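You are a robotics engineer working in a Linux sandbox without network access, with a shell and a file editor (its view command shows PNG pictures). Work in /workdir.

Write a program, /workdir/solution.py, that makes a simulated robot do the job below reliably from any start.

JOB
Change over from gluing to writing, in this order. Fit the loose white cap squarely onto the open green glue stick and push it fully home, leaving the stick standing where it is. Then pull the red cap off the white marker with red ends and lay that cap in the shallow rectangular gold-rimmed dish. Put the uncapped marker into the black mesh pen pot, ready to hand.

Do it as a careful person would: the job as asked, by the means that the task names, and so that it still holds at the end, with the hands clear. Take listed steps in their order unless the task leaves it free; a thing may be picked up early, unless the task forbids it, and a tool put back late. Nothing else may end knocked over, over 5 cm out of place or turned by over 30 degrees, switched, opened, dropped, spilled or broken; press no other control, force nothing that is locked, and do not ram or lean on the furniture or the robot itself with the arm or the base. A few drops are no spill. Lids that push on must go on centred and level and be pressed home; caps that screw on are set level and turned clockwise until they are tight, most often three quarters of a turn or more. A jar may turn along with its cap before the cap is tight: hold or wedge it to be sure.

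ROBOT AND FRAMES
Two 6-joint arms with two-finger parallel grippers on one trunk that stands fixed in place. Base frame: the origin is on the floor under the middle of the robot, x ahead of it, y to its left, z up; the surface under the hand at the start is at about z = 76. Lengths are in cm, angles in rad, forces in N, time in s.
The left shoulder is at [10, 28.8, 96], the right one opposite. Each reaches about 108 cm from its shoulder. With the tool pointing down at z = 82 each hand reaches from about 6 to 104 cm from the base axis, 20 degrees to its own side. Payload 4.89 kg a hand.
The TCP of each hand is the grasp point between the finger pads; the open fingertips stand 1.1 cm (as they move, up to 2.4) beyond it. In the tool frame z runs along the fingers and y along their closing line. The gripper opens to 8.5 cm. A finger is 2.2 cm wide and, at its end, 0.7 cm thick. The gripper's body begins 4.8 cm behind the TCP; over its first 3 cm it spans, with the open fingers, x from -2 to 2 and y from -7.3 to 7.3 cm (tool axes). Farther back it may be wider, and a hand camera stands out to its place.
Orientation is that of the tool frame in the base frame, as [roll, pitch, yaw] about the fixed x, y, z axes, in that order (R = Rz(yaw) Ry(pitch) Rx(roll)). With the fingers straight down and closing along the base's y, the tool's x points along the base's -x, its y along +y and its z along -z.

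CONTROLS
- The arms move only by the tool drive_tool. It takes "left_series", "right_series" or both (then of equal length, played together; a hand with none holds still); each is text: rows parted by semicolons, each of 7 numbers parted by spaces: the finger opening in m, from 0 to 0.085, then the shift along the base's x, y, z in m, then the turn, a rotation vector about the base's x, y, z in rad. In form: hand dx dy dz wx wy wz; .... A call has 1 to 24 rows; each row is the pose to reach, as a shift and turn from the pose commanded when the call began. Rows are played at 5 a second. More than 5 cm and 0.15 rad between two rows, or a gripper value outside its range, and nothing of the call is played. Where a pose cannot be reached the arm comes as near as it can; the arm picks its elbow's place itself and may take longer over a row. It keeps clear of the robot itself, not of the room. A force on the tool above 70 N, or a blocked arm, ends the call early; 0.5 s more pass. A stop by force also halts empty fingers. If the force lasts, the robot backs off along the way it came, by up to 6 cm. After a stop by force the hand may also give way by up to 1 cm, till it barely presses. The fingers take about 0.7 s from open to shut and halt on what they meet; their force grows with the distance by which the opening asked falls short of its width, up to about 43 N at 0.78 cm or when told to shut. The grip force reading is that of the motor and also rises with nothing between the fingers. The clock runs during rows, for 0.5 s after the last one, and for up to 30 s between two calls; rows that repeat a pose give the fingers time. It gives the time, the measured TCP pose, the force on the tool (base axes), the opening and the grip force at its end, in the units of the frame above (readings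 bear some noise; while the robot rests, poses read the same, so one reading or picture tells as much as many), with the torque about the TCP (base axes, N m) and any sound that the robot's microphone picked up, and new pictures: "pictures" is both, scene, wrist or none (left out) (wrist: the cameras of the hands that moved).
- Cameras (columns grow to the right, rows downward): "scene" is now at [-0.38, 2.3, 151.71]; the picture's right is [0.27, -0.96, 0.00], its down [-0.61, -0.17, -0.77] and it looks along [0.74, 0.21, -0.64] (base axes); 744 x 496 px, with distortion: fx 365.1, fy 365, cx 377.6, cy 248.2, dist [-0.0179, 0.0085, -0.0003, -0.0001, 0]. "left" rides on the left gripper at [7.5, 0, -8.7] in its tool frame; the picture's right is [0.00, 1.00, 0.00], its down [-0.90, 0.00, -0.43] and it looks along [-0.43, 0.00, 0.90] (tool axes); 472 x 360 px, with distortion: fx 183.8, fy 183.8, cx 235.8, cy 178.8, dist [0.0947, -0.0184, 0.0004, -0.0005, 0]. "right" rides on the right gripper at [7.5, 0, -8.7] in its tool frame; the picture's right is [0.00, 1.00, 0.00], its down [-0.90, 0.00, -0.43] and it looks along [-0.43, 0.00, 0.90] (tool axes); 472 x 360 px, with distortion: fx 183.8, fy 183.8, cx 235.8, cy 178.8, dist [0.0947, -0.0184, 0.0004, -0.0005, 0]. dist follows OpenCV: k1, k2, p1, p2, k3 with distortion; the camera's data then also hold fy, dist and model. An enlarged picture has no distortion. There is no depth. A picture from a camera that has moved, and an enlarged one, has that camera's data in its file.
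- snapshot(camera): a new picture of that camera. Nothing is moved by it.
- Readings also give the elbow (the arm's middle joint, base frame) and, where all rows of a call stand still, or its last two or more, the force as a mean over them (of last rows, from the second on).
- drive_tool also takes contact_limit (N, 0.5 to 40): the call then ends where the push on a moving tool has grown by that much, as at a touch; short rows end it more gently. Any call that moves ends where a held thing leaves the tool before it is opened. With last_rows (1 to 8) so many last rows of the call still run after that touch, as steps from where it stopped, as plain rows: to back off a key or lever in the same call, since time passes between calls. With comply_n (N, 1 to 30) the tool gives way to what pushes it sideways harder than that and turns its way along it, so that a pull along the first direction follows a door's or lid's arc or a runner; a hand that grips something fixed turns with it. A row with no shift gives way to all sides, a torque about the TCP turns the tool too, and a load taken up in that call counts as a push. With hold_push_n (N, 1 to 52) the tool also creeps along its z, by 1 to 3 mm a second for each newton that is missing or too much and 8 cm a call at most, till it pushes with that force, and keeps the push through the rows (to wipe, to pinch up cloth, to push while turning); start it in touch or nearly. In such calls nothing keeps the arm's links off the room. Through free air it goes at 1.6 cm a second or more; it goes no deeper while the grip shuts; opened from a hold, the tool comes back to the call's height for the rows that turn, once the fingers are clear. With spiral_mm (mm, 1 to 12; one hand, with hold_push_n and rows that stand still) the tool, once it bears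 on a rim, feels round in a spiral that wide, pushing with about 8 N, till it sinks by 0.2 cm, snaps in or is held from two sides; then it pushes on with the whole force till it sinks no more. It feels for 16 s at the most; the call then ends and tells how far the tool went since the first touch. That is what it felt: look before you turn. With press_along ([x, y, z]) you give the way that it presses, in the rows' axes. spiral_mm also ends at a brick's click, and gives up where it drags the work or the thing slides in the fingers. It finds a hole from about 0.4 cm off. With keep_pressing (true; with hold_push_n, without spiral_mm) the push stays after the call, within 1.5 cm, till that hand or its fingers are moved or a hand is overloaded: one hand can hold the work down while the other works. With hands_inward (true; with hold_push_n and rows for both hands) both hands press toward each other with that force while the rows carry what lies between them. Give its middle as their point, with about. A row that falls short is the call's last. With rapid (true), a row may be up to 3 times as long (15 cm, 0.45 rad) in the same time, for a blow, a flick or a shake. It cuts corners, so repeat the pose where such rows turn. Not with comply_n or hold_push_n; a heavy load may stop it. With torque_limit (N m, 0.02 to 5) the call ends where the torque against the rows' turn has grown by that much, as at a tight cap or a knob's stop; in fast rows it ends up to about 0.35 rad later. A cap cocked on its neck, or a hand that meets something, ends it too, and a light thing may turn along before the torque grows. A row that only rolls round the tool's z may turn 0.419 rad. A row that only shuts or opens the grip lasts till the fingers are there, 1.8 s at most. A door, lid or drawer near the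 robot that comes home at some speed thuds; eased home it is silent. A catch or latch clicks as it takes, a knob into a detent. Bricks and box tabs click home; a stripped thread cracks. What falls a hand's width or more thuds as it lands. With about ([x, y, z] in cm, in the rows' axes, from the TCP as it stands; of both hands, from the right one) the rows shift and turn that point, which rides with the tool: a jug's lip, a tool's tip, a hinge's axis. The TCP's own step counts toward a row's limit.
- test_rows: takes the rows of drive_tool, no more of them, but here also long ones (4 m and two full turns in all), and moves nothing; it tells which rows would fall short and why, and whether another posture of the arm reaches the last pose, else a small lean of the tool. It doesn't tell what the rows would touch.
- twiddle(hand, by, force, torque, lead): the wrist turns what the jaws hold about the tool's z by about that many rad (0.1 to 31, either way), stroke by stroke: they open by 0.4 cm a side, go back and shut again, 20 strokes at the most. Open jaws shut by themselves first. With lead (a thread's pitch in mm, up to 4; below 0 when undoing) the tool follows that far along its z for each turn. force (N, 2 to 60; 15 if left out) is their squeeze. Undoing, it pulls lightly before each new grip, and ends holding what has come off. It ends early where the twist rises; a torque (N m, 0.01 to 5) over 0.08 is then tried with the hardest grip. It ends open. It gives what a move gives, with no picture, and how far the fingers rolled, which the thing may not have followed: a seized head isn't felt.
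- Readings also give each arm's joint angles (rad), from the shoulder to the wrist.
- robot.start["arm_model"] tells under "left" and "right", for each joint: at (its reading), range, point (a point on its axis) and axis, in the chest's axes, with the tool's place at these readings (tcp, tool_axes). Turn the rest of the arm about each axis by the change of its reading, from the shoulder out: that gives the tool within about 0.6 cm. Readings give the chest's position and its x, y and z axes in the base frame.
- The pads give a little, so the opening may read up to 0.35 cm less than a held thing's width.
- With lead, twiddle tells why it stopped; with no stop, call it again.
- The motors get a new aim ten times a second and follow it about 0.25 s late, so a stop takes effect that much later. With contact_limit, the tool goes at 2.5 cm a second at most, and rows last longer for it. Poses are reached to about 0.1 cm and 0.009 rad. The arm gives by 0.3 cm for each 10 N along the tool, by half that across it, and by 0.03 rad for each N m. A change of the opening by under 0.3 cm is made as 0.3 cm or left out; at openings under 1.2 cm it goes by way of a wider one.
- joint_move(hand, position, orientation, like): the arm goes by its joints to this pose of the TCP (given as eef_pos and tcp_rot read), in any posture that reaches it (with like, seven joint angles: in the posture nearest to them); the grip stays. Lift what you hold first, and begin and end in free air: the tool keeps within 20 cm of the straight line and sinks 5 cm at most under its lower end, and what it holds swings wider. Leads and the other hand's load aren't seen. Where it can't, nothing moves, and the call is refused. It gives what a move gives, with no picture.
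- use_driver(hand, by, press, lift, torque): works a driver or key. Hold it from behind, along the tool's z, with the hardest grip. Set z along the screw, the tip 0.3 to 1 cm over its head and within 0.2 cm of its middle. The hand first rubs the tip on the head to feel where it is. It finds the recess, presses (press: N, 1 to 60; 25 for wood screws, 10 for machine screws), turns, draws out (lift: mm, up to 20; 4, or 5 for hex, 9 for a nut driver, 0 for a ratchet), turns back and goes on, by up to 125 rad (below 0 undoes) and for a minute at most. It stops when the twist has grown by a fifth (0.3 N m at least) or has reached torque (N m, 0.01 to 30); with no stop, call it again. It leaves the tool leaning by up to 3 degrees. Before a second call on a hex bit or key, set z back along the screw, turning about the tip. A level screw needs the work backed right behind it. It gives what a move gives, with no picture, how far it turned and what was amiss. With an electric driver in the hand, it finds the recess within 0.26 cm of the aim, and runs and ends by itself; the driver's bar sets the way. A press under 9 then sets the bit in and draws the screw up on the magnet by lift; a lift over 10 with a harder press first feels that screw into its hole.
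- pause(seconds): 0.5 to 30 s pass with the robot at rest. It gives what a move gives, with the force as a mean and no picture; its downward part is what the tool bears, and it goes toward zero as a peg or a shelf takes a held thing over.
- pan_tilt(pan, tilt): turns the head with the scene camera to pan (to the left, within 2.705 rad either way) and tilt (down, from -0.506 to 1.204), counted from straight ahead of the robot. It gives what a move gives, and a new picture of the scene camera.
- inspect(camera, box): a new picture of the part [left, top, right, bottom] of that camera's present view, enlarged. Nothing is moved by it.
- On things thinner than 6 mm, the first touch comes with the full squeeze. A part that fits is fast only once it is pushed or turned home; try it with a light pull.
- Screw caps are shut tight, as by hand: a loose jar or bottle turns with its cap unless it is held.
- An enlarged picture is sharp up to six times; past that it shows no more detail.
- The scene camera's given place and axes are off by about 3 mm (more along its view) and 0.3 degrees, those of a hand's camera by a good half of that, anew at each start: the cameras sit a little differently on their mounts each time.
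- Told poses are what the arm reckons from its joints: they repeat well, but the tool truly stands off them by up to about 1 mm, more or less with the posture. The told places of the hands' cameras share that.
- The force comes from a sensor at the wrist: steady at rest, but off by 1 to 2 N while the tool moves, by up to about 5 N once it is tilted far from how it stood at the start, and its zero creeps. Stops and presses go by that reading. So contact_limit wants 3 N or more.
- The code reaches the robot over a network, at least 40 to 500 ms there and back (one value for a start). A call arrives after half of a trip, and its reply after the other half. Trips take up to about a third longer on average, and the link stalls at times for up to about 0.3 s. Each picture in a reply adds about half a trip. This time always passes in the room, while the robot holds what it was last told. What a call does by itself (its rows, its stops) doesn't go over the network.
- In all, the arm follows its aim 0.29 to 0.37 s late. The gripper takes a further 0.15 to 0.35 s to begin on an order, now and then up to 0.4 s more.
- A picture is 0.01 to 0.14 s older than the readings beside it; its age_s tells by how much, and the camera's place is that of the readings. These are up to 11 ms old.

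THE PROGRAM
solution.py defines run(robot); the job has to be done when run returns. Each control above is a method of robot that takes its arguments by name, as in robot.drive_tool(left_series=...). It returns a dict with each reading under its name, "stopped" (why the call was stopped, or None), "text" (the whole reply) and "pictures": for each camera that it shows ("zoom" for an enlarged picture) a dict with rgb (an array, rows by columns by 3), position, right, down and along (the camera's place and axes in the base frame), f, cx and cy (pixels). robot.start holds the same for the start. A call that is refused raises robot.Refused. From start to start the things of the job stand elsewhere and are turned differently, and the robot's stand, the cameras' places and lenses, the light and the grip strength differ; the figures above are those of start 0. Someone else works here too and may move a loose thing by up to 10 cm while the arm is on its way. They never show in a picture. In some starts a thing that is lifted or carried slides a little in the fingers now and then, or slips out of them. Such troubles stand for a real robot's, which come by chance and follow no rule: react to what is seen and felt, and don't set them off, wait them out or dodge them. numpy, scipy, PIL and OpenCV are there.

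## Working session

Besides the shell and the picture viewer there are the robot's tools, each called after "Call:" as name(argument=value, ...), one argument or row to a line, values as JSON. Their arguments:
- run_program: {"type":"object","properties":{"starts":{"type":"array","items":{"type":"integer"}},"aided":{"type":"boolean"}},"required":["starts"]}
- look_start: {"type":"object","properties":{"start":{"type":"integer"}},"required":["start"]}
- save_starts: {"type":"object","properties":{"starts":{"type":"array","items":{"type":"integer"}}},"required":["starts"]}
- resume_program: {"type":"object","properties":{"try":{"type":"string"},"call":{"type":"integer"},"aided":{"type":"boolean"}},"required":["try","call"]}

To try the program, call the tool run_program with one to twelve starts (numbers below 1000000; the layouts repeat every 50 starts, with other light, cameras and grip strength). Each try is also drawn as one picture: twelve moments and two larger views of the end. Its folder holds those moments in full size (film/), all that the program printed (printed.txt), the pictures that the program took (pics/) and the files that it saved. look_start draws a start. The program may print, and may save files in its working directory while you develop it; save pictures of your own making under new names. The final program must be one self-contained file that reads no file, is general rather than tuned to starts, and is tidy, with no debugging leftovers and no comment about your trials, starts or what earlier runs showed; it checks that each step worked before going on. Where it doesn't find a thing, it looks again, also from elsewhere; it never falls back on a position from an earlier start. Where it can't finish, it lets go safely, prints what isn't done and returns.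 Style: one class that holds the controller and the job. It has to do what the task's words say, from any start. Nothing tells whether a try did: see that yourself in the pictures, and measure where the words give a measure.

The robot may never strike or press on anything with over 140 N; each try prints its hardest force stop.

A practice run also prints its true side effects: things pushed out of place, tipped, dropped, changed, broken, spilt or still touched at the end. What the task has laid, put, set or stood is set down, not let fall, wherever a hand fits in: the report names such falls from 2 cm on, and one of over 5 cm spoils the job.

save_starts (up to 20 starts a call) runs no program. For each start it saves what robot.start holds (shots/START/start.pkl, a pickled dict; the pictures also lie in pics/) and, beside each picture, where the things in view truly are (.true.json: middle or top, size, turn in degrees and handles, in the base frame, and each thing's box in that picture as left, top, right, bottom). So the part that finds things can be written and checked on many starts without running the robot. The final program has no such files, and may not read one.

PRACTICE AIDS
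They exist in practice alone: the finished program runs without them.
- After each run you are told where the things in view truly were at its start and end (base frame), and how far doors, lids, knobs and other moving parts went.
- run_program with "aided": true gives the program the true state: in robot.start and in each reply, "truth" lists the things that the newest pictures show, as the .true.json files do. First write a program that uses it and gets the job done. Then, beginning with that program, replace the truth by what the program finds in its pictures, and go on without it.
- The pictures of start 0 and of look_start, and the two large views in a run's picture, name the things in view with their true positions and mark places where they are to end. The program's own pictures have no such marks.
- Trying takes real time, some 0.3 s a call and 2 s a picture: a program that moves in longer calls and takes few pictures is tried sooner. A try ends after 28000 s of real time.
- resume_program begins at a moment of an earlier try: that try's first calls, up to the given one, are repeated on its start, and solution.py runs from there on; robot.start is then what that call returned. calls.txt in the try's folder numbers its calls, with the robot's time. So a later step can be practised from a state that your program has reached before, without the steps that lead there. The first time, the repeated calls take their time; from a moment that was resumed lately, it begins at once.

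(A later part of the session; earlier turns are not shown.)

```bash
cd /workdir && sed -n 251,470p src/f_marker.py
```

```text
                if self.lane_room(lane, [self.reach(lane, *place)[0] for place in places]) > 0.6:
                    best = lane, merit
        return best

    def choose_carrier(self):
        """The rod, the hand and the grip on the rod's tail that bring the cap into the dish; the marker if it will do."""
        for name, bites in ("bare marker", (0.6, 1.2, 1.8)), ("pencil", (1.2, 1.8)):
            offers = [(self.lane(hand, name, inverse(self.tail_grip(bite, dip)))[1] + 0.2 * (bite - dip), hand, bite, dip)
                      for hand in HANDS for bite in bites for dip in (0.35, 0.45, 0.55)]
            merit, hand, bite, dip = max(offers)
            self.log('hold', max(offers))
            if np.isfinite(merit):
                return name, hand, self.tail_grip(bite, dip)
        raise Trouble("the dish is out of reach")

    def glide(self, lane, *places, step=0.5):
        """Lead the nib through these places (depth, height, aside) of a lane."""
        angles = [self.joints(lane.hand)] + [self.reach(lane, *place)[0] for place in places]
        passed = [q for a, b in zip(angles, angles[1:]) for q in np.linspace(a, b, 6)[1:]]
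        self.log('glide room %.1f' % self.lane_room(lane, passed)) if self.lane_room(lane, passed) < 0.6 else 0
        if self.lane_room(lane, passed) < -0.3:
            raise Trouble("the %s arm has no room at the dish" % lane.hand)
        self.play({lane.hand: [pose for a, b in zip(angles, angles[1:]) for pose in self.arc(lane.hand, a, b, step)]})

    def inset(self, point):
        """How far a point is inside of the dish's outer edge, seen from above."""
        centre, axes = self.things["dish"]
        beyond = np.abs((point - centre) @ axes[:, :2]) - DISH_HALF + DISH_CORNER
        return DISH_CORNER - np.linalg.norm(np.maximum(beyond, 0)) - min(beyond.max(), 0)

    def best_lane(self, hand):
        lane, _ = self.lane(hand, *self.held[hand])
        if lane is None:
            raise Trouble("the dish is out of reach")
        return lane

    def approach_dish(self, hand):
        """Carry the marker, level so that the cap stays on, to a place from which the camera sees the dish."""
        lane = self.best_lane(hand)
        for height in range(84, 102, 2):
            q = self.reach(lane, -2, height, 2, level=True)[0]
            if self.clearance(self.arm_spheres(hand, q), floor=CLUTTER) > 2:
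                break
        self.log('hover', height)
        self.travel(hand, *self.chain(hand, q)[:2], step=3.0, swivel=0.1)
        return lane

    def carries_cap(self, hand):
        """Whether the cap hangs on the nose: then far more red shows round the nib than the nose has."""
        nib = self.nib(self.held[hand][0], self.in_hand(hand))
        picture = self.look(hand, nib + 3 * RING)
        self.keep('nose', items=[('bare marker', self.in_hand(hand))])
        square = np.array(list(itertools.product(steps(0.1, 14), steps(0.1, 10), [0])))
        points = nib + square @ frame(nib - picture["position"], Z).T
        area = 0.01 * np.sum(self.pixels(picture["colours"]["red"], project(picture, points)) > 0)
        self.log('nose %.2f' % area)
        return area > 1.7

    def strip_cap(self, lane, lower):
        """Rest the cap in the dish and draw the nose out of it."""
        depth = self.reach(lane, DEEP, self.stripping_height(lane, 0))[1]
        self.log('lane', np.degrees(lane.slope), depth, lane.entry, lane.nib)
        self.glide(lane, (-1, 84), (depth, 84), step=1.0)
        if self.confirm("dish", lane.hand) > 1.0:
            raise Trouble("the dish has moved")
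        self.glide(lane, (depth, 80.5), step=1.0)
        self.dev_state(lane, 'over')
        self.glide(lane, *[(at, self.stripping_height(lane, at) - lower) for at in (depth, -1)], (-1.5, 81))
        self.dev_state(lane, 'stripped')
        self.glide(lane, (-1, 83.5, VIEWS[0]), step=1.5)

    def view_dish(self, hand, points):
        """A picture in which the held marker and the dish's near wall count neither for nor against the cap."""
        picture, (centre, axes) = self.look(hand, points), self.things["dish"]
        red = picture["colours"]["red"]
        least = np.full_like(red, -1)
        for rim, value in (np.vstack([dish_rim(0.1), dish_rim() - 1.5 * Z]), 0), (dish_rim(-0.5), -1):
            self.paint(least, project(picture, centre + rim @ axes.T), value)
        np.maximum(red, least, out=red)
        (tail, axes), rod = self.in_hand(hand), drum("red", 0, KINDS[self.held[hand][0]].length + 1, 0.75)
        self.paint(red, project(picture, tail + rod.outline @ axes.T), 0)
        return picture

    def see_cap(self, lane):
        """The cap's pose in or at the dish, from two pictures."""
        spot = lane.entry + 2.5 * lane.way
        for height, span in ((83.5, 6), (87, 11)):
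            pictures = []
            for aside in VIEWS:
                self.glide(lane, (-1, height, aside), step=1.5)
                self.confirm("dish", lane.hand)
                pictures.append(self.view_dish(lane.hand, spot + span * RING))
            zone, eye = np.add.outer(spot[:2], [-span - 1, span + 1]).ravel(), pictures[0]["position"]
            fits = [self.fit("cap", compose((p + rise * unit(eye - p), R), end), pictures, (X, Y, Z), (Z, R[:, 1]))
                    for p, R in self.candidates("cap", pictures[0], zone, (), 2) for rise in (0.0, 0.8, 1.8)
                    for end in (ORIGIN, (CAP_L * Z, frame(-Z, X)))]
            self.keep_pair(pictures, lane)
            fits = [fit for fit in fits if fit[1] > KINDS["cap"].least_match]
            if fits:
                self.dev_cap(max(fits, key=lambda fit: fit[2]))
                return max(fits, key=lambda fit: fit[2])[0]
        self.cap_loose = True
        raise Trouble("the red cap is not to be seen at the dish")

    def nudge_cap(self, lane, lip, way, higher):
        """Put the nib on the lower lip of the leaning cap's mouth and walk that over the rim."""
        ahead, across, low = heading(azimuth(way)), INWARD[lane.hand] * np.cross(Z, lane.way), DISH_RIM + 0.3
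        drop = max(0.0, lip[2] - low)
        end = at_height(lip + (1.8 * drop + 1.3) * ahead, low)
        points = np.array([lip - 0.9 * way, lip, at_height(lip + 1.8 * drop * ahead, low), end]) - lane.entry
        places = [(point @ lane.way, DISH_RIM + point[2] + higher, point @ across) for point in points]
        depth, aside = self.reach(lane, *places[-1])[1], places[-1][2]
        self.glide(lane, (places[0][0], 82, places[0][2]), places[0], step=1.0)
        self.dev_state(lane, 'before')
        self.glide(lane, *places[1:], step=0.25)
        self.dev_state(lane, 'pushed')
        self.glide(lane, (depth, low + 0.35, aside), (places[0][0] - 0.3, low + 0.9, places[0][2]), (-1.5, 82))
        self.dev_state(lane, 'after')

    def lay_cap(self, hand):
        """Leave the cap in the dish, and see to it that it lies there and does not lean on the rim."""
        lane = self.approach_dish(hand)
        for lower in (0, 0.15, 0.3):
            if not self.pencil_place:
                self.check_marker(hand)
            if not self.carries_cap(hand):
                break
            self.confirm("dish", hand)
            lane = self.best_lane(hand)
            self.strip_cap(lane, lower)
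        for higher in (0, -0.15, 0.15, -0.3, None):
            mouth, axes = self.see_cap(lane)
            lip = mouth - (CAP_BORE - 0.12) * frame(axes[:, 2], Z)[:, 0]
            self.log('lip', lip, self.inset(lip))
            if lip[2] < DISH_RIM - 0.2 or not -1.0 < self.inset(lip) < 1.3 or higher is None:
                break
            self.check_marker(hand)
            self.nudge_cap(lane._replace(nib=self.nib(*self.held[hand])), lip, axes[:, 2], higher)
        middle = mouth + CAP_L / 2 * axes[:, 2]
        self.log('inset %.2f' % self.inset(middle), middle)
        if self.inset(middle) < 0.7 or middle[2] > DISH_RIM + 0.7:
            raise Trouble("the red cap is not in the dish")

    def uncap_marker(self):
        if self.marker == "marker":
            self.survey("capped stick", "pot", "dish", "marker")
            for name in ("capped stick", "pot", "dish"):
                self.look_closely(name)
            name, hand, grip = self.carrier = self.choose_carrier()
            self.pencil_place = None
            if name == "pencil":
                self.survey("capped stick", "pot", "dish", "marker", name)
                self.look_closely(name)
                self.pencil_place = self.things[name]
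            self.pull_cap(hand, self.take_by_tail("marker", hand, grip))
        if self.pencil_place and not self.cap_loose and "bare marker" in (name for name, _ in self.held.values()):
            self.unload_cap(*self.held)
        if self.cap_loose or not self.held:
            self.fetch_cap()
        self.lay_cap(*self.held)

    # ---- the pen pot ----

    def pot_offers(self, hand):
        """Tool poses that stand the held marker in the pot, clear of its rim."""
        floor, down = self.things["pot"][0] + POT_FLOOR * Z, np.sign(self.held[hand][1][1][2, 2])
        for slope, way, spin in itertools.product((0.15, 0.32, 0.5), RING[::2], RING[::2]):
            up = unit(Z + slope * way)
            marker = floor - 4.5 * slope * way + (down > 0) * MARKER_L * up, frame(-down * up, spin)
            pose = self.tool_for(hand, marker)
            if self.solve(hand, *pose, 0.25) is not None:
                spheres = self.hand_spheres(hand, *pose, 3.0)
                x, y, z = (spheres[:, :3] - self.things["pot"][0]).T
                gap = np.min(np.hypot(np.hypot(x, y) - POT_R, np.maximum(z - POT_H, 0)) - spheres[:, 3])
                if gap > 0.5:
                    yield hand, pose, max(0, 1.5 - gap) + slope

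    def marker_in_pot(self):
        """Whether one of the marker's red ends shows in the pot's mouth."""
        hand = self.look_closely("pot")
        mouth = self.things["pot"][0] + np.vstack([POT_R * RING + POT_H * Z, (POT_R + 1) * RING + MARKER_L * Z])
        picture = self.look(hand, mouth)
        inside = np.zeros(picture["rgb"].shape[:2], np.uint8)
        self.paint(inside, project(picture, mouth), 1)
        self.keep('pot', items=[('pot', self.things['pot'])]); self.log('in pot %.4f' % np.mean(picture["colours"]["red"][inside > 0] > 0.5))
        return np.mean(picture["colours"]["red"][inside > 0] > 0.5) > 0.004

    def stand_in_pot(self, hand):
        for _ in range(4):
            _, (p, R) = self.best_pose(self.pot_offers(hand), 3.0, ["pot"])
            self.travel(hand, p + HOVER * Z, R)
            if max(self.check_marker(hand), self.confirm("pot", hand)) < 0.6:
                break
        _, (p, R) = self.best_pose(self.pot_offers(hand), 3.0, ["pot"])
        self.travel(hand, p + HOVER * Z, R)
        height = self.feel_down(hand, p, R, 1.5, 0.8)
        self.log('pot floor %.2f' % height, R[:, 2])
        if height > 1.5 or self.confirm("pot", hand) > 1.5:
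            raise Trouble("the marker did not go into the pot")
        self.release(hand, 3.0)
        self.shift(hand, HOVER * Z, step=2.0)

    def stow_marker(self):
        if self.pencil_place:
            self.return_pencil()
        if not self.held:
            self.survey("capped stick", "pot")
            if self.marker_in_pot():
                return
            self.survey("capped stick", "pot", self.marker)
            hand = "left" if self.things["pot"][0][1] > 0 else "right"
            self.take_by_tail(self.marker, hand, self.tail_grip(1.5, 0.4))
            self.withdraw(OTHER[hand])
        (hand,) = self.held
        if not any(self.room_for(hand, pose, 3.0, ["pot"]) for _, pose, _ in self.pot_offers(hand)):
            self.hand_over(hand, hand, self.rod_grip(ORIGIN, 7.7, -0.9, -1, 0.6))
            self.withdraw(hand)
        self.stand_in_pot(*self.held)
        if not self.marker_in_pot():
            raise Trouble("the marker is not in the pot")
```

```bash
cd /workdir && ls runs | tail -8; grep -nE "pencil|TROUBLE" runs/051_start111/log.txt | cut -c1-190 | head -70
```

```text
049_start26
050_start26
050_start61
050_start76
051_start111
051_start126
051_start161
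051_start176
28: 51   93 measure pencil scene q 0.77 s 153 z [ 1.   -0.03  0.  ]  notruth
29: 54  105 measure pencil right q 0.85 s 108 z [ 1.   -0.03  0.  ]  notruth
42: 85  168 thread cap [ 0.21  0.11 -0.2 ] tilt 97 pencil [ 0.07  0.05 -0.05] tilt 101 [-0.3, 1.3, 0.8]
43: 87  172 thread cap [ 3.51  1.91 -0.2 ] tilt 97 pencil [0.04 0.08 0.01] tilt 101 [0.5, 1.5, 0.5]
46: 93  181 thread cap [-0.39  0.01  0.  ] tilt 90 pencil [ 0.08  0.08 -0.07] tilt 101 [0.0, 1.4, 1.2]
47: 95  184 thread cap [-0.39  0.01  0.  ] tilt 90 pencil [0.05 0.08 0.01] tilt 101 [0.9, 1.8, 0.6]
53:112  213 measure pencil scene q 0.75 s 154 z [ 1.   -0.03  0.  ]  notruth
55:116  224 measure pencil right q 0.84 s 119 z [ 1.   -0.04  0.  ]  [-0.12  0.14 -0.02] tilt 0
56:119  234 take right pencil w 0.72 F 43.3 [-0.12  0.04 -0.02] tilt 2
58:130  266 measure pencil left q 0.85 s 117 z [ 0.86 -0.51  0.  ]  [ 0.17  0.21 -0.02] tilt 0
59:133  277 take left pencil w 0.72 F 43.5 [-0.03  0.02 -0.02] tilt 3
60:135  279 hold left pencil moved 0.00 q 0.60 (0.00 0.10) [-8.55  0.    2.08] ang 90.1 err [-0.04  0.07 -0.03] tilt 3
62:137  283 hold left pencil moved 0.00 q 0.90 (-0.15 0.00) [-8.55  0.    2.08] ang 90.1 err [-0.02 -0.04  0.02] tilt 3
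63:141  294 take right pencil w 0.76 F 44.0 [ 0.02 -0.06  0.03] tilt 4
64:142  294 hold right pencil moved 0.00 q 1.00 (0.05 0.15) [ 0.05 -0.    1.32] ang 25.7 err [ 0.02 -0.06  0.03] tilt 4
65:148  306 hold right pencil moved 0.00 q 0.97 (0.10 0.15) [ 0.05 -0.    1.32] ang 25.7 err [-0.05  0.02 -0.07] tilt 12
67:152  311 thread cap [-0.17  0.01  0.  ] tilt 90 pencil [-0.01  0.03  0.03] tilt 12 [-0.3, 0.8, 0.8]
68:154  315 thread cap [-1.27 -0.59  0.1 ] tilt 90 pencil [ 0.03  0.02 -0.05] tilt 12 [-0.4, 0.7, 0.6]
82:173  344 hold right pencil moved 0.00 q 1.00 (0.15 -0.05) [ 0.05 -0.    1.32] ang 25.7 err [-0.03  0.03 -0.14] tilt 15
90:183  366 hold right pencil moved 0.00 q 1.00 (0.15 -0.05) [ 0.05 -0.    1.32] ang 25.7 err [ 0.   -0.07 -0.14] tilt 14
102:206  423 measure pencil scene q 0.79 s 147 z [0.86 0.51 0.  ]  notruth
103:209  432 measure pencil right q 0.22 s 99 z [0.86 0.51 0.  ] REJECT [-0.2   0.01 -0.02] tilt 18
104:211  432 measure pencil right q 0.21 s 89 z [0.86 0.51 0.  ] REJECT [-0.2   0.02 -0.02] tilt 18
105:212  432 measure pencil right q 0.23 s 69 z [0.86 0.51 0.  ] REJECT [-0.33 -0.07 -0.02] tilt 18
106:213  432 measure pencil right q -0.37 s 23 z [-0.48 -0.88  0.  ] REJECT [-7.81 17.24 -0.02] tilt 18
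107:214  432 measure pencil right q -0.60 s 15 z [0.5  0.87 0.  ] REJECT [-6.91 17.93 -0.02] tilt 18
108:214  432 TROUBLE the pencil is no longer where it was
112:226  454 measure pencil scene q 0.79 s 147 z [0.86 0.51 0.  ]  notruth
113:229  463 measure pencil right q 0.16 s 96 z [0.86 0.51 0.  ] REJECT [-0.18  0.02 -0.02] tilt 18
114:231  463 measure pencil right q 0.19 s 89 z [0.86 0.51 0.  ] REJECT [-0.19  0.03 -0.02] tilt 18
115:232  463 measure pencil right q 0.23 s 67 z [0.86 0.51 0.  ] REJECT [-0.3  -0.03 -0.02] tilt 18
116:233  463 measure pencil right q -0.30 s 25 z [-0.49 -0.87  0.  ] REJECT [-7.72 17.2  -0.02] tilt 18
117:234  463 measure pencil right q 0.14 s 76 z [0.86 0.51 0.  ] REJECT [-0.32 -0.06 -0.02] tilt 18
118:234  463 TROUBLE the pencil is no longer where it was
122:246  485 measure pencil scene q 0.79 s 146 z [0.86 0.5  0.  ]  notruth
123:249  494 measure pencil right q 0.23 s 97 z [0.86 0.51 0.  ] REJECT [-0.19  0.02 -0.02] tilt 18
124:251  494 measure pencil right q 0.16 s 71 z [0.86 0.51 0.  ] REJECT [-0.32 -0.04 -0.02] tilt 18
125:252  494 measure pencil right q 0.19 s 87 z [0.86 0.51 0.  ] REJECT [-0.18  0.03 -0.02] tilt 18
126:253  494 measure pencil right q 0.20 s 63 z [0.86 0.51 0.  ] REJECT [-0.29 -0.05 -0.02] tilt 18
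127:254  494 measure pencil right q -0.18 s 25 z [-0.5  -0.87  0.  ] REJECT [-7.37 17.   -0.02] tilt 18
128:254  494 TROUBLE the pencil is no longer where it was
132:266  516 measure pencil scene q 0.79 s 147 z [0.86 0.51 0.  ]  notruth
133:269  525 measure pencil right q 0.20 s 95 z [0.86 0.51 0.  ] REJECT [-0.2   0.04 -0.02] tilt 18
134:271  525 measure pencil right q 0.20 s 89 z [0.86 0.51 0.  ] REJECT [-0.22  0.02 -0.02] tilt 18
135:272  525 measure pencil right q 0.19 s 74 z [0.86 0.51 0.  ] REJECT [-0.32 -0.05 -0.02] tilt 18
136:273  525 measure pencil right q 0.20 s 63 z [0.86 0.51 0.  ] REJECT [-0.31 -0.05 -0.02] tilt 18
137:274  525 measure pencil right q -0.33 s 23 z [-0.47 -0.88  0.  ] REJECT [-7.66 17.14 -0.02] tilt 18
138:274  525 TROUBLE the pencil is no longer where it was
142:286  546 measure pencil scene q 0.79 s 145 z [0.86 0.51 0.  ]  notruth
143:289  555 measure pencil right q 0.23 s 97 z [0.86 0.51 0.  ] REJECT [-0.21  0.04 -0.02] tilt 18
144:291  555 measure pencil right q 0.22 s 90 z [0.86 0.51 0.  ] REJECT [-0.19  0.05 -0.02] tilt 18
145:292  555 measure pencil right q 0.20 s 72 z [0.86 0.5  0.  ] REJECT [-0.34 -0.03 -0.02] tilt 18
146:293  555 measure pencil right q 0.18 s 62 z [0.86 0.51 0.  ] REJECT [-0.31 -0.03 -0.02] tilt 18
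147:294  555 measure pencil right q -0.21 s 25 z [-0.52 -0.85  0.  ] REJECT [-7.52 17.1  -0.02] tilt 18
148:294  555 TROUBLE the pencil is no longer where it was
152:306  577 measure pencil scene q 0.79 s 147 z [0.86 0.51 0.  ]  notruth
153:309  586 measure pencil right q 0.20 s 97 z [0.86 0.51 0.  ] REJECT [-0.22  0.04 -0.02] tilt 18
154:311  586 measure pencil right q 0.16 s 88 z [0.86 0.51 0.  ] REJECT [-0.21  0.03 -0.02] tilt 18
155:312  586 measure pencil right q 0.19 s 72 z [0.86 0.51 0.  ] REJECT [-0.34 -0.05 -0.02] tilt 18
156:313  586 measure pencil right q 0.23 s 62 z [0.86 0.51 0.  ] REJECT [-0.36 -0.06 -0.02] tilt 18
157:314  586 measure pencil right q -0.16 s 24 z [-0.49 -0.87  0.  ] REJECT [-7.46 17.03 -0.02] tilt 18
158:314  586 TROUBLE the pencil is no longer where it was
162:326  608 measure pencil scene q 0.79 s 147 z [0.86 0.51 0.  ]  notruth
163:329  616 measure pencil right q 0.13 s 97 z [0.86 0.51 0.  ] REJECT [-0.21  0.02 -0.02] tilt 18
164:331  616 measure pencil right q 0.19 s 88 z [0.86 0.51 0.  ] REJECT [-0.2   0.01 -0.02] tilt 18
165:332  616 measure pencil right q 0.17 s 74 z [0.86 0.51 0.  ] REJECT [-0.33 -0.07 -0.02] tilt 18
166:333  616 measure pencil right q 0.21 s 63 z [0.86 0.51 0.  ] REJECT [-0.31 -0.06 -0.02] tilt 18
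167:334  616 measure pencil right q -0.20 s 25 z [-0.51 -0.86  0.  ] REJECT [-7.58 17.1  -0.02] tilt 18
168:334  616 TROUBLE the pencil is no longer where it was
172:346  638 measure pencil scene q 0.79 s 146 z [0.86 0.51 0.  ]  notruth
```

```bash
cd /workdir && cat ov.py; cut -c1-170 runs/051_start176/log.txt | sed -n 30,110p
```

```text
import sys,pickle,cv2,numpy as np
def load():
    g={}; exec(''.join(open('src/'+f).read() for f in ('a_head.py','b_motion.py','c_vision.py','d_grip.py','e_glue.py','f_marker.py')),g); return g
G=load(); globals().update({k:v for k,v in G.items() if not k.startswith('__')})
NAMES = {'stick': 'glue stick', 'capped stick': 'glue stick', 'lid': 'glue stick cap', 'marker': 'red marker', 'bare marker': 'red marker','cap': 'red marker cap', 'pot': 'pen pot', 'pencil': 'pencil', 'capped pencil': 'pencil', 'dish': 'gold-rimmed dish'}
MID = {'stick': 4.15, 'capped stick': 4.15, 'lid': 1.35, 'marker': 6.1, 'bare marker': 6.1, 'cap': 1.85, 'pot': 4.9, 'pencil': 8.6, 'capped pencil': 8.6, 'dish': -0.9}
np.set_printoptions(precision=2,suppress=True,linewidth=170)
def recs(run):
    out=pickle.load(open(f'runs/{run}/rec.pkl','rb'))
    for r in out: r['run']=run
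    return out
def job(r):
    j=Job.__new__(Job); j.grey=r['grey']; j.things=dict(r['things']); j.held=dict(r['held']); j.last=r.get('last',{'left_width':2.6}); j.pose=lambda h: r['tools'][h]
    j.dev_fitted=lambda *f: setattr(j,'fitted',f); j.dev_seen=lambda *s: setattr(j,'seen',getattr(j,'seen',[])[-1:]+[s]); j.log=j.keep=lambda *a,**k: None
    pic=dict(r['pic'],rgb=cv2.imdecode(r['pic']['rgb'],1)); return j,j.classify(r['cam'],pic)
def draw(j,pic,items,colour=None,hidden=()):
    im=(255*(pic['rgb'][...,::-1]/255.)**0.7).astype(np.uint8).copy()
    for name,pose in items:
        if name in('dish','pot'):
            h=cv2.convexHull(np.round(16*project(pic,j.outline(name,pose))).astype(np.int32)); cv2.polylines(im,[h],True,(0,255,0),1,cv2.LINE_AA,4)
        else:
            for u in project(pic,j.edges(name,pose,pic,hidden)[0]@pose[1].T+pose[0]): cv2.circle(im,tuple(int(v) for v in np.round(16*u)),14,(0,0,255) if 'mark' not in name and name!='cap' else (0,255,0),-1,cv2.LINE_AA,4)
    if colour:
        c=np.clip(pic['colours'][colour]*127+128,0,255).astype(np.uint8); im=np.hstack([im,np.dstack([c]*3)])
    return im
def err(r,name,pose):
    t=r['T'].get(NAMES[name]); return None if t is None else pose[0]+MID[name]*pose[1][:,2]-t['centre']
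def sheet(ims,cols,w,name='v/m.png'):
    h=max(int(im.shape[0]*w/im.shape[1]) for im in ims); out=[]
    for im in ims:
        im=cv2.resize(im,(w,int(im.shape[0]*w/im.shape[1])),interpolation=cv2.INTER_AREA); t=np.zeros((h,w,3),np.uint8); t[:im.shape[0]]=im; out.append(t)
    while len(out)%cols: out.append(out[0]*0)
    cv2.imwrite(name,np.vstack([np.hstack(out[i:i+cols]) for i in range(0,len(out),cols)]))
def label(im,s): cv2.putText(im,s,(5,22),0,0.7,(0,255,255),2); return im
if __name__=='__main__':
    ims=[]; mask=sys.argv[1][-1]=='m'
    for a in sys.argv[3:]:
        run,ns=a.split(':')
        for r in recs(run):
            if str(r['n']) in ns.split(','):
                j,pic=job(r)
                if r['tag']=='measure':
                    n=r['name']; j.look=lambda *a: pic; j.measure(n,r['cam'],r['pose']); pose,q,sh=j.fitted
                    ims.append(label(draw(j,pic,[(n,pose)],KINDS[n].parts[0].colour if mask else None,j.others(n,r['cam'])),'%s %d %s %.2f %.2f'%(run[:3]+run[9:],r['n'],n,q,sh))); print(run,r['n'],n,err(r,n,pose))
                else: ims.append(label(draw(j,pic,r.get('items',[])),'%s %d'%(run,r['n'])))
    sheet(ims,int(sys.argv[1].strip('m')),int(sys.argv[2]))
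 55  100 measure pencil right q 0.80 s 106 z [ 1.   -0.03  0.  ]  [ 0.05 -0.04 -0.02] tilt 0
 57  105 measure capped stick right q 0.52 s 46 z [0. 0. 1.]  [ 0.15 -0.04  0.05] tilt 0
 58  105 measure marker right q 0.79 s 121 z [0.03 1.   0.  ]  [ 0.17 -0.06 -0.05] tilt 89
 61  114 take right marker w 1.84 F 22.8 [-0.13  0.04 -0.05] tilt 90
 62  116     stopped in row 8 (right hand): the held thing left the tool; the commanded pose is now the
 62  116 TROUBLE the marker slipped out of the fingers
 69  128 measure capped stick scene q 0.87 s 78 z [0. 0. 1.]  [-0.14 -0.85  0.05] tilt 0
 70  128 measure pot scene q 0.63 s 84 z [0. 0. 1.]  [ 0.   -0.74  0.  ] tilt 0
 71  128 measure dish scene q 0.81 s 136 z [0. 0. 1.]  [-0.33 -0.94  0.  ] tilt 0
 73  128 measure marker scene q 0.79 s 118 z [-0.17  0.99  0.  ]  [-0.19 -0.86 -0.05] tilt 89
 75  135 measure capped stick left q 0.89 s 72 z [0. 0. 1.]  [-0.04 -0.07  0.05] tilt 0
 78  144 measure pot right q 0.68 s 83 z [0. 0. 1.]  [-0.04 -0.06  0.  ] tilt 0
 82  156 measure dish left q 0.84 s 152 z [0. 0. 1.]  [-0.05 -0.34  0.  ] tilt 0
 82  156 hold (-inf, 'right', 1.8, 0.55)
 82  156 hold (np.float64(2.698665905219376), 'left', 1.2, 0.35)
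 86  167 measure capped stick scene q 0.90 s 69 z [0. 0. 1.]  [-0.15 -0.86  0.05] tilt 0
 87  167 measure pot scene q 0.63 s 83 z [0. 0. 1.]  [-0.01 -0.73  0.  ] tilt 0
 88  167 measure dish scene q 0.81 s 137 z [0. 0. 1.]  [-0.34 -0.95  0.  ] tilt 0
 89  167 measure marker scene q 0.78 s 119 z [-0.17  0.99  0.  ]  [-0.2  -0.86 -0.05] tilt 89
 91  167 measure pencil scene q 0.72 s 153 z [ 1.   -0.03  0.  ]  notruth
 94  178 measure pencil right q 0.77 s 106 z [ 1.   -0.03  0.  ]  [ 0.05 -0.1  -0.02] tilt 0
 96  184 measure capped stick right q 0.76 s 58 z [0. 0. 1.]  [ 0.16 -0.01  0.05] tilt 0
 97  184 measure marker right q 0.88 s 124 z [-0.17  0.99  0.  ]  [ 0.11  0.   -0.05] tilt 89
100  193 take right marker w 1.56 F 23.2 [ 0.05  0.01 -0.05] tilt 89
102  195 hold right marker moved 0.00 q 1.00 (-0.15 0.00) [-9.47 -0.    1.7 ] ang 89.9 err [ 0.06 -0.07 -0.07] tilt 89
102  195 meeting [56.  6. 93.] [ 0.7  -0.72 -0.  ]
105  203 hold right marker moved 0.00 q 1.00 (-0.20 0.05) [-9.47 -0.    1.7 ] ang 89.9 err [-0.06 -0.03 -0.04] tilt 89
109  213 take left marker w 1.4 F 22.3 [-0.11  0.03 -0.04] tilt 89
110  213 hold left marker moved 0.00 q 0.93 (-0.15 0.05) [ 0.09 -0.    1.23] ang 20.0 err [-0.11  0.03 -0.04] tilt 89
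112  214 hold left marker moved 0.00 q 0.97 (-0.15 0.05) [ 0.09 -0.    1.23] ang 20.0 err [-0.12  0.01  0.05] tilt 89
114  217 take right marker w 1.56 F 22.3 [-0.02  0.01  0.05] tilt 89
115  219      heard: pop
117  220 gap after told 1.09 true 1.07 w 1.56 1.4
122  230 hold left bare marker moved 0.00 q 0.93 (-0.15 0.00) [ 0.09 -0.    1.23] ang 20.0 err [-0.11  0.01  0.05] tilt 89
125  235 thread cap [-0.08 -0.06 -0.2 ] tilt 95 pencil [0.02 0.04 0.09] tilt 106 [-1.1, 0.9, 1.0]
127  238 thread cap [ 3.22 -2.26 -0.2 ] tilt 96 pencil [-0.01 -0.01  0.01] tilt 106 [-1.0, 0.8, 0.8]
129  241 nose 2.86
130  241 hold left bare marker moved 0.00 q 0.97 (-0.10 -0.05) [ 0.09 -0.    1.23] ang 20.0 err [-0.02  0.02  0.03] tilt 82
133  247 thread cap [-0.08  0.04 -0.1 ] tilt 92 pencil [-0.05 -0.02  0.1 ] tilt 105 [-1.0, 0.4, 0.6]
135  250 thread cap [ 0.22 -0.16 -0.1 ] tilt 90 pencil [-0.11 -0.    0.02] tilt 105 [-1.0, 0.3, 0.5]
137  254 nose 0.61
148  278 measure capped stick scene q 0.93 s 74 z [0. 0. 1.]  [-0.14 -0.85  0.05] tilt 0
149  278 measure pot scene q 0.62 s 84 z [0. 0. 1.]  [ 0.03 -0.75  0.  ] tilt 0
150  278 measure dish scene q 0.81 s 137 z [0. 0. 1.]  [-0.33 -0.93  0.  ] tilt 0
151  278 measure bare marker scene q 0.86 s 116 z [ 0.51 -0.86  0.  ]  [-0.14 -1.01  0.  ] tilt 90
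152  278 measure pencil scene q 0.73 s 153 z [ 1.   -0.03  0.  ]  notruth
153  278 measure cap scene q 0.84 s 124 z [ 0.84 -0.54  0.  ]  notruth
156  289 measure pencil right q 0.84 s 129 z [ 1.   -0.03  0.  ]  [ 0.   -0.15 -0.02] tilt 0
159  298 take right pencil w 0.76 F 22.4 [ 0.   -0.01 -0.02] tilt 1
163  310     stopped in row 10 (right hand): the force on the tool changed by as much as was asked; the
167  316 measure pencil right q 0.83 s 113 z [1. 0. 0.]  [-0.05 -0.11 -0.02] tilt 9
170  325 take right pencil w 0.76 F 23.2 [-0.05 -0.01 -0.02] tilt 18
172  327 hold right pencil moved 0.00 q 0.78 (-0.10 0.00) [-8.54  0.    2.04] ang 90.0 err [ 0.01 -0.01  0.03] tilt 18
172  327 meeting [56.  6. 93.] [ 0.7  -0.72 -0.  ]
174  330 hold right pencil moved 0.00 q 0.97 (-0.15 0.00) [-8.54  0.    2.04] ang 90.0 err [0.01 0.01 0.02] tilt 18
178  340 take left pencil w 0.76 F 23.3 [-0.09  0.    0.01] tilt 18
179  340 hold left pencil moved 0.00 q 0.50 (-0.05 0.10) [ 0.26 -0.    1.23] ang 19.8 err [-0.09  0.    0.01] tilt 18
185  352 hold left pencil moved 0.00 q 0.95 (-0.05 0.10) [ 0.26 -0.    1.23] ang 19.8 err [-0.06  0.   -0.  ] tilt 24
187  354 measure cap left q 0.81 s 122 z [ 0.82 -0.57  0.  ]  [-0.22 -0.22 -0.1 ] tilt 90
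189  357 thread cap [-0.22 -0.22 -0.1 ] tilt 90 pencil [ 0.02  0.01 -0.01] tilt 21 [-1.6, 0.4, 0.6]
191  360 thread cap [-0.72  0.38 -0.1 ] tilt 90 pencil [ 0.02  0.01 -0.04] tilt 21 [-1.5, 0.7, 0.3]
193  363 nose 2.15
193  363 hover 88
196  370 nose 1.54
198  372 measure dish left q 0.80 s 141 z [0. 0. 1.]  [ 0.08 -0.34  0.  ] tilt 0
201  375 measure dish left q 0.76 s 141 z [0. 0. 1.]  [-0.14 -0.37  0.  ] tilt 0
204  381 measure dish left q 0.75 s 139 z [0. 0. 1.]  [ 0.07 -0.16  0.  ] tilt 0
207  384 measure dish left q 0.76 s 142 z [0. 0. 1.]  [-0.03 -0.35  0.  ] tilt 0
208  384 TROUBLE the red cap is not to be seen at the dish
220  418 measure capped stick scene q 0.93 s 74 z [0. 0. 1.]  [-0.13 -0.84  0.05] tilt 0
221  418 measure pot scene q 0.62 s 84 z [0. 0. 1.]  [ 0.01 -0.74  0.  ] tilt 0
222  418 measure dish scene q 0.81 s 137 z [0. 0. 1.]  [-0.34 -0.95  0.  ] tilt 0
223  418 measure bare marker scene q 0.83 s 114 z [ 0.47 -0.88  0.  ]  [-0.11 -1.    0.  ] tilt 90
224  418 measure pencil scene q 0.35 s 111 z [ 0.52 -0.85  0.  ]  notruth
226  418 measure cap scene q 0.70 s 44 z [-0.52  0.86  0.  ]  notruth
229  429 measure pencil left q 0.80 s 70 z [-0.51  0.86  0.  ] REJECT [ 0.5  -0.95 -0.12] tilt 18
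231  429 measure pencil left q 0.76 s 67 z [-0.51  0.86  0.  ] REJECT [ 0.44 -0.97 -0.12] tilt 18
232  429 measure pencil left q 0.78 s 67 z [-0.51  0.86  0.  ] REJECT [ 0.51 -1.05 -0.12] tilt 18
233  429 measure pencil left q 0.81 s 78 z [-0.52  0.85  0.  ]  [ 0.38 -0.8  -0.12] tilt 18
234  429 measure cap left q 0.68 s 35 z [-0.53  0.85  0.  ]  [-0.11 -0.05  0.  ] tilt 90
237  444 take left cap w 1.84 F 22.9 [-0.04  0.04 -0.  ] tilt 90
```

```bash
cd /workdir && cut -c1-170 runs/051_start176/log.txt | sed -n 110,230p; python3 ov.py 1m 1300 051_start111:209
```

```text
237  444 take left cap w 1.84 F 22.9 [-0.04  0.04 -0.  ] tilt 90
244  462     stopped in row 9 (left hand): the force on the tool changed by as much as was asked; the c
250  478 measure cap right q 0.58 s 49 z [ 0.38 -0.93  0.  ]  [ 0.07 -0.11  0.  ] tilt 90
251  478 measure pencil right q 0.00 s 0 z [-0.52  0.85  0.  ] REJECT [ 7.15  0.84 -0.02] tilt 108
253  478 measure pencil right q 0.00 s 0 z [-0.22 -0.98  0.  ] REJECT [25.46  4.34 -0.02] tilt 108
254  478 measure pencil right q 0.00 s 0 z [0.16 0.99 0.  ] REJECT [25.8   5.5  -0.02] tilt 108
255  478 measure pencil right q 0.00 s 0 z [-0.1  1.   0. ] REJECT [28.4   5.32 -0.02] tilt 108
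256  478 measure pencil right q 0.18 s 8 z [ 0.47 -0.88  0.  ] REJECT [-0.23  2.99 -0.02] tilt 108
256  478 TROUBLE the pencil is no longer where it was
264  498 measure capped stick scene q 0.93 s 74 z [0. 0. 1.]  [-0.14 -0.84  0.05] tilt 0
265  498 measure pot scene q 0.58 s 76 z [0. 0. 1.]  [-0.04 -0.73  0.  ] tilt 0
266  498 measure dish scene q 0.81 s 136 z [0. 0. 1.]  [-0.32 -0.93  0.  ] tilt 0
267  498 measure bare marker scene q 0.85 s 115 z [ 0.47 -0.88  0.  ]  [-0.1 -1.   0. ] tilt 90
268  498 measure pencil scene q -1.01 s -55 z [-0.74  0.68  0.  ] REJECT notruth
270  498 measure pencil scene q -0.71 s 22 z [-0.18 -0.98  0.  ] REJECT notruth
271  498 measure pencil scene q -0.71 s 20 z [-0.18 -0.98  0.  ] REJECT notruth
272  498 measure pencil scene q -0.71 s 20 z [-0.24 -0.97  0.  ] REJECT notruth
273  498 measure pencil scene q -0.71 s -3 z [-0.26 -0.96  0.  ] REJECT notruth
276  498 measure pencil scene q -0.88 s -13 z [-1.   -0.03  0.  ] REJECT notruth
277  498 measure pencil scene q -0.86 s 12 z [-1.    0.02  0.  ] REJECT notruth
278  498 measure pencil scene q -0.92 s -19 z [-0.09 -1.    0.  ] REJECT notruth
280  498 measure pencil scene q 0.65 s 82 z [ 0.2  -0.98  0.  ]  notruth
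281  498 measure cap scene q 0.76 s 74 z [ 0.5  -0.87  0.  ]  notruth
283  516 measure pot right q 0.59 s 43 z [0. 0. 1.] REJECT [ 0.03 -0.24  0.  ] tilt 0
285  516 measure pot right q 0.14 s 23 z [0. 0. 1.] REJECT [-0.61 -1.68  0.  ] tilt 0
286  516 measure pot right q 0.21 s 14 z [0. 0. 1.] REJECT [-16.56   5.92   0.  ] tilt 0
287  516 measure pot right q 0.06 s 19 z [0. 0. 1.] REJECT [-11.79   3.68   0.  ] tilt 0
288  516 measure pot right q 0.01 s 31 z [0. 0. 1.] REJECT [-7.1   1.41  0.  ] tilt 0
289  516 measure pot right q 0.06 s 20 z [0. 0. 1.] REJECT [-11.46   3.5    0.  ] tilt 0
290  516 measure pot right q -0.09 s 61 z [0. 0. 1.]  [ 0.03 -0.28  0.  ] tilt 0
291  516 measure pencil right q 0.80 s 132 z [-0.19  0.98  0.  ]  [-0.01 -0.1  -0.02] tilt 108
294  528 measure pot right q 0.63 s 68 z [0. 0. 1.]  [ 0.01 -0.18  0.  ] tilt 0
295  528 measure cap right q 0.62 s 26 z [ 0.5  -0.87  0.  ]  [0.24 0.04 0.  ] tilt 90
296  528 measure pencil right q 0.84 s 130 z [-0.19  0.98  0.  ]  [ 0.14 -0.1  -0.02] tilt 108
299  538 take right pencil w 0.76 F 22.9 [-0.   -0.1  -0.02] tilt 104
301  540 hold right pencil moved 0.00 q 0.50 (-0.05 0.00) [-8.89  0.    5.72] ang 110.5 err [ 0.01 -0.13  0.03] tilt 104
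301  540 meeting [56.  6. 93.] [ 0.7  -0.72 -0.  ]
304  548 hold right pencil moved 0.55 q 0.38 (-0.55 0.00) [-8.53 -0.    6.21] ang 113.4 err [ 0.05  0.   -0.01] tilt 81
309  560 take left pencil w 0.76 F 23.3 [ 0.02 -0.   -0.03] tilt 81
310  560 hold left pencil moved 0.00 q 0.80 (-0.15 0.15) [ 0.21 -0.    1.26] ang 19.8 err [ 0.02 -0.   -0.03] tilt 81
316  572 hold left pencil moved 0.00 q 0.97 (-0.20 0.05) [ 0.21 -0.    1.26] ang 19.8 err [ 0.01 -0.04 -0.1 ] tilt 81
318  575 measure cap left q 0.78 s 45 z [-0.48  0.88  0.  ]  [-0.16 -0.2   0.  ] tilt 90
318  575 TROUBLE there is no room for a hand
331  603 measure capped stick scene q 0.93 s 74 z [0. 0. 1.]  [-0.14 -0.84  0.05] tilt 0
332  603 measure pot scene q 0.45 s 83 z [0. 0. 1.]  [ 0.06 -0.79  0.  ] tilt 0
333  603 measure dish scene q 0.80 s 137 z [0. 0. 1.]  [-0.32 -0.93  0.  ] tilt 0
334  603 measure bare marker scene q 0.84 s 116 z [ 0.47 -0.88  0.  ]  [-0.11 -1.    0.  ] tilt 90
335  603 measure pencil scene q 0.78 s 132 z [ 0.51 -0.86  0.  ]  notruth
336  603 measure cap scene q 0.80 s 50 z [-0.54  0.84  0.  ]  notruth
339  613 measure cap left q 0.75 s 47 z [-0.52  0.85  0.  ]  [ 0.01 -0.07  0.  ] tilt 90
342  621 take left cap w 1.8 F 22.4 [ 0.   -0.17 -0.1 ] tilt 91
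349  639     stopped in row 9 (left hand): the force on the tool changed by as much as was asked; the c
356  657 measure pencil right q 0.57 s 130 z [ 0.51 -0.86  0.  ]  [-0.02 -0.01 -0.02] tilt 68
359  666 take right pencil w 0.72 F 22.8 [ 0.03  0.02 -0.02] tilt 69
361  668 hold right pencil moved 0.00 q 1.00 (-0.10 0.00) [-8.52  0.    2.  ] ang 90.0 err [-0.02  0.05  0.03] tilt 69
361  668 meeting [56.  6. 93.] [ 0.7  -0.72 -0.  ]
363  670 hold right pencil moved 0.00 q 1.00 (-0.10 0.00) [-8.52  0.    2.  ] ang 90.0 err [ 0.03  0.02 -0.02] tilt 69
367  680 take left pencil w 0.76 F 23.1 [-0.02 -0.03 -0.02] tilt 70
368  680 hold left pencil moved 0.00 q 0.97 (-0.10 0.10) [ 0.12 -0.    1.22] ang 19.9 err [-0.02 -0.03 -0.02] tilt 70
372  690 slope -0.01799682418032596 48.30303956471807
377  705 hold left pencil moved 0.00 q 0.97 (-0.15 0.10) [ 0.12 -0.    1.22] ang 19.9 err [-0.05  0.03 -0.03] tilt 71
379  707 measure cap left q 0.70 s 106 z [ 0.87 -0.49  0.  ]  [-0.21 -0.23 -0.1 ] tilt 90
381  709 thread cap [-0.21 -0.23 -0.1 ] tilt 90 pencil [-0.06  0.03 -0.01] tilt 71 [-1.2, 0.9, 0.5]
383  710 thread cap [-0.21 -0.23 -0.1 ] tilt 90 pencil [-0.07  0.02  0.  ] tilt 71 [-1.2, 0.6, 0.7]
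385  711 nose 2.34
385  711 hover 88
385  711 slope 0.20565131276031315 46.14769594396209
390  729 nose 0.64
392  731 measure dish left q 0.83 s 143 z [0. 0. 1.]  [ 0.06 -0.33  0.  ] tilt 0
395  734 measure dish left q 0.81 s 142 z [0. 0. 1.]  [-0.07 -0.39  0.  ] tilt 0
398  737 measure dish left q 0.81 s 139 z [0. 0. 1.]  [-0.04 -0.31  0.  ] tilt 0
401  740 measure dish left q 0.81 s 144 z [0. 0. 1.]  [ 0.05 -0.35  0.  ] tilt 0
402  740 TROUBLE the red cap is not to be seen at the dish
414  773 measure capped stick scene q 0.93 s 73 z [0. 0. 1.]  [-0.14 -0.84  0.05] tilt 0
415  773 measure pot scene q 0.44 s 83 z [0. 0. 1.]  [ 0.04 -0.79  0.  ] tilt 0
416  773 measure dish scene q 0.82 s 138 z [0. 0. 1.]  [-0.34 -0.93  0.  ] tilt 0
417  773 measure bare marker scene q 0.85 s 115 z [ 0.47 -0.88  0.  ]  [-0.1 -1.   0. ] tilt 90
418  773 measure pencil scene q 0.80 s 141 z [ 0.51 -0.86  0.  ]  notruth
420  773 measure cap scene q 0.79 s 57 z [-0.87  0.5   0.  ]  notruth
423  783 measure pencil left q 0.71 s 106 z [ 0.51 -0.86  0.  ]  [-0.17 -0.17 -0.02] tilt 68
424  783 measure cap left q 0.81 s 45 z [-0.87  0.5   0.  ]  [-0.16  0.   -0.1 ] tilt 90
427  793 take left cap w 1.56 F 23.1 [-0.17 -0.02 -0.1 ] tilt 90
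434  811     stopped in row 9 (left hand): the force on the tool changed by as much as was asked; the c
441  827 measure cap right q 0.90 s 55 z [ 0.51 -0.86  0.  ]  [-0.01 -0.15 -0.1 ] tilt 90
442  827 measure pencil right q 0.74 s 127 z [ 0.51 -0.86  0.  ]  [-0.02 -0.03 -0.02] tilt 68
445  837 take right pencil w 0.72 F 22.9 [-0.   -0.02 -0.02] tilt 69
447  839 hold right pencil moved 0.00 q 1.00 (-0.10 0.05) [-8.5   0.    2.06] ang 90.2 err [ 0.05 -0.04  0.02] tilt 69
447  839 meeting [56.  6. 93.] [ 0.7  -0.72 -0.  ]
449  841 hold right pencil moved 0.00 q 0.93 (-0.05 0.05) [-8.5   0.    2.06] ang 90.2 err [ 0.06 -0.04 -0.06] tilt 70
453  852 take left pencil w 0.76 F 22.8 [ 0.06 -0.05 -0.06] tilt 71
454  852 hold left pencil moved 0.00 q 0.82 (-0.05 0.20) [ 0.19 -0.    1.21] ang 19.9 err [ 0.06 -0.05 -0.06] tilt 71
460  863 hold left pencil moved 0.65 q 0.95 (-0.10 0.65) [0.28 0.   1.3 ] ang 17.0 err [-0.   -0.1  -0.05] tilt 71
462  865 measure cap left q 0.80 s 57 z [-0.51  0.86  0.  ]  [-0.16 -0.24 -0.1 ] tilt 90
462  865 TROUBLE there is no room for a hand
474  892 measure capped stick scene q 0.93 s 74 z [0. 0. 1.]  [-0.13 -0.84  0.05] tilt 0
475  892 measure pot scene q 0.44 s 83 z [0. 0. 1.]  [ 0.05 -0.79  0.  ] tilt 0
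476  892 measure dish scene q 0.81 s 136 z [0. 0. 1.]  [-0.33 -0.94  0.  ] tilt 0
477  892 measure bare marker scene q 0.84 s 116 z [ 0.47 -0.88  0.  ]  [-0.11 -1.    0.  ] tilt 90
478  892 measure pencil scene q 0.81 s 128 z [ 0.01 -1.    0.  ]  notruth
479  892 measure cap scene q 0.78 s 49 z [-0.51  0.86  0.  ]  notruth
482  902 measure pencil left q 0.71 s 58 z [ 0.01 -1.    0.  ] REJECT [-0.05  0.07 -0.02] tilt 68
484  902 measure pencil left q 0.67 s 57 z [ 0.01 -1.    0.  ] REJECT [-0.04  0.06 -0.02] tilt 68
485  902 measure pencil left q 0.71 s 57 z [ 0.01 -1.    0.  ] REJECT [-0.03  0.06 -0.02] tilt 68
486  902 measure pencil left q 0.70 s 58 z [ 0.01 -1.    0.  ] REJECT [-0.    0.07 -0.02] tilt 68
487  902 measure pencil left q 0.71 s 58 z [ 0.01 -1.    0.  ] REJECT [-0.    0.06 -0.02] tilt 68
488  902 measure cap left q 0.82 s 47 z [-0.5   0.86  0.  ]  [-0.01 -0.04 -0.1 ] tilt 90
491  919 take left cap w 1.56 F 22.5 [ 0.   -0.03 -0.1 ] tilt 90
495  929     stopped in row 14 (left hand): the held thing left the tool; the commanded pose is now the heard: thud
495  929 TROUBLE the cap slipped out of the fingers
504  943 measure capped stick scene q 0.93 s 74 z [0. 0. 1.]  [-0.14 -0.84  0.05] tilt 0
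505  943 measure pot scene q 0.45 s 83 z [0. 0. 1.]  [-0.02 -0.79  0.  ] tilt 0
506  943 measure dish scene q 0.80 s 136 z [0. 0. 1.]  [-0.32 -0.92  0.  ] tilt 0
507  943 measure bare marker scene q 0.85 s 115 z [ 0.47 -0.88  0.  ]  [-0.1  -0.99  0.  ] tilt 90
508  943 measure pencil scene q 0.83 s 127 z [ 0.01 -1.    0.  ]  notruth
510  943 measure cap scene q 0.75 s 53 z [-0.25 -0.97  0.  ]  notruth
512  951 measure pencil right q 0.00 s 0 z [ 0.01 -1.    0.  ] REJECT [-0.13  1.55 -0.02] tilt 68
514  951 measure pencil right q 0.00 s 0 z [-0.94 -0.35  0.  ] REJECT [26.66 -2.2  -0.02] tilt 68
515  951 measure pencil right q 0.00 s 0 z [-0.96 -0.27  0.  ] REJECT [24.9  -2.38 -0.02] tilt 68
516  951 measure pencil right q -0.41 s -2 z [0.25 0.97 0.  ] REJECT [  1.36 -20.97  -0.02] tilt 68
517  951 measure pencil right q -0.84 s 4 z [0.23 0.97 0.  ] REJECT [  1.97 -18.33  -0.02] tilt 68
518  951 measure cap right q 0.83 s 56 z [-0.25 -0.97  0.  ]  [-0.14 -0.17 -0.1 ] tilt 90
051_start111 209 pencil [-0.2   0.01 -0.02]
```

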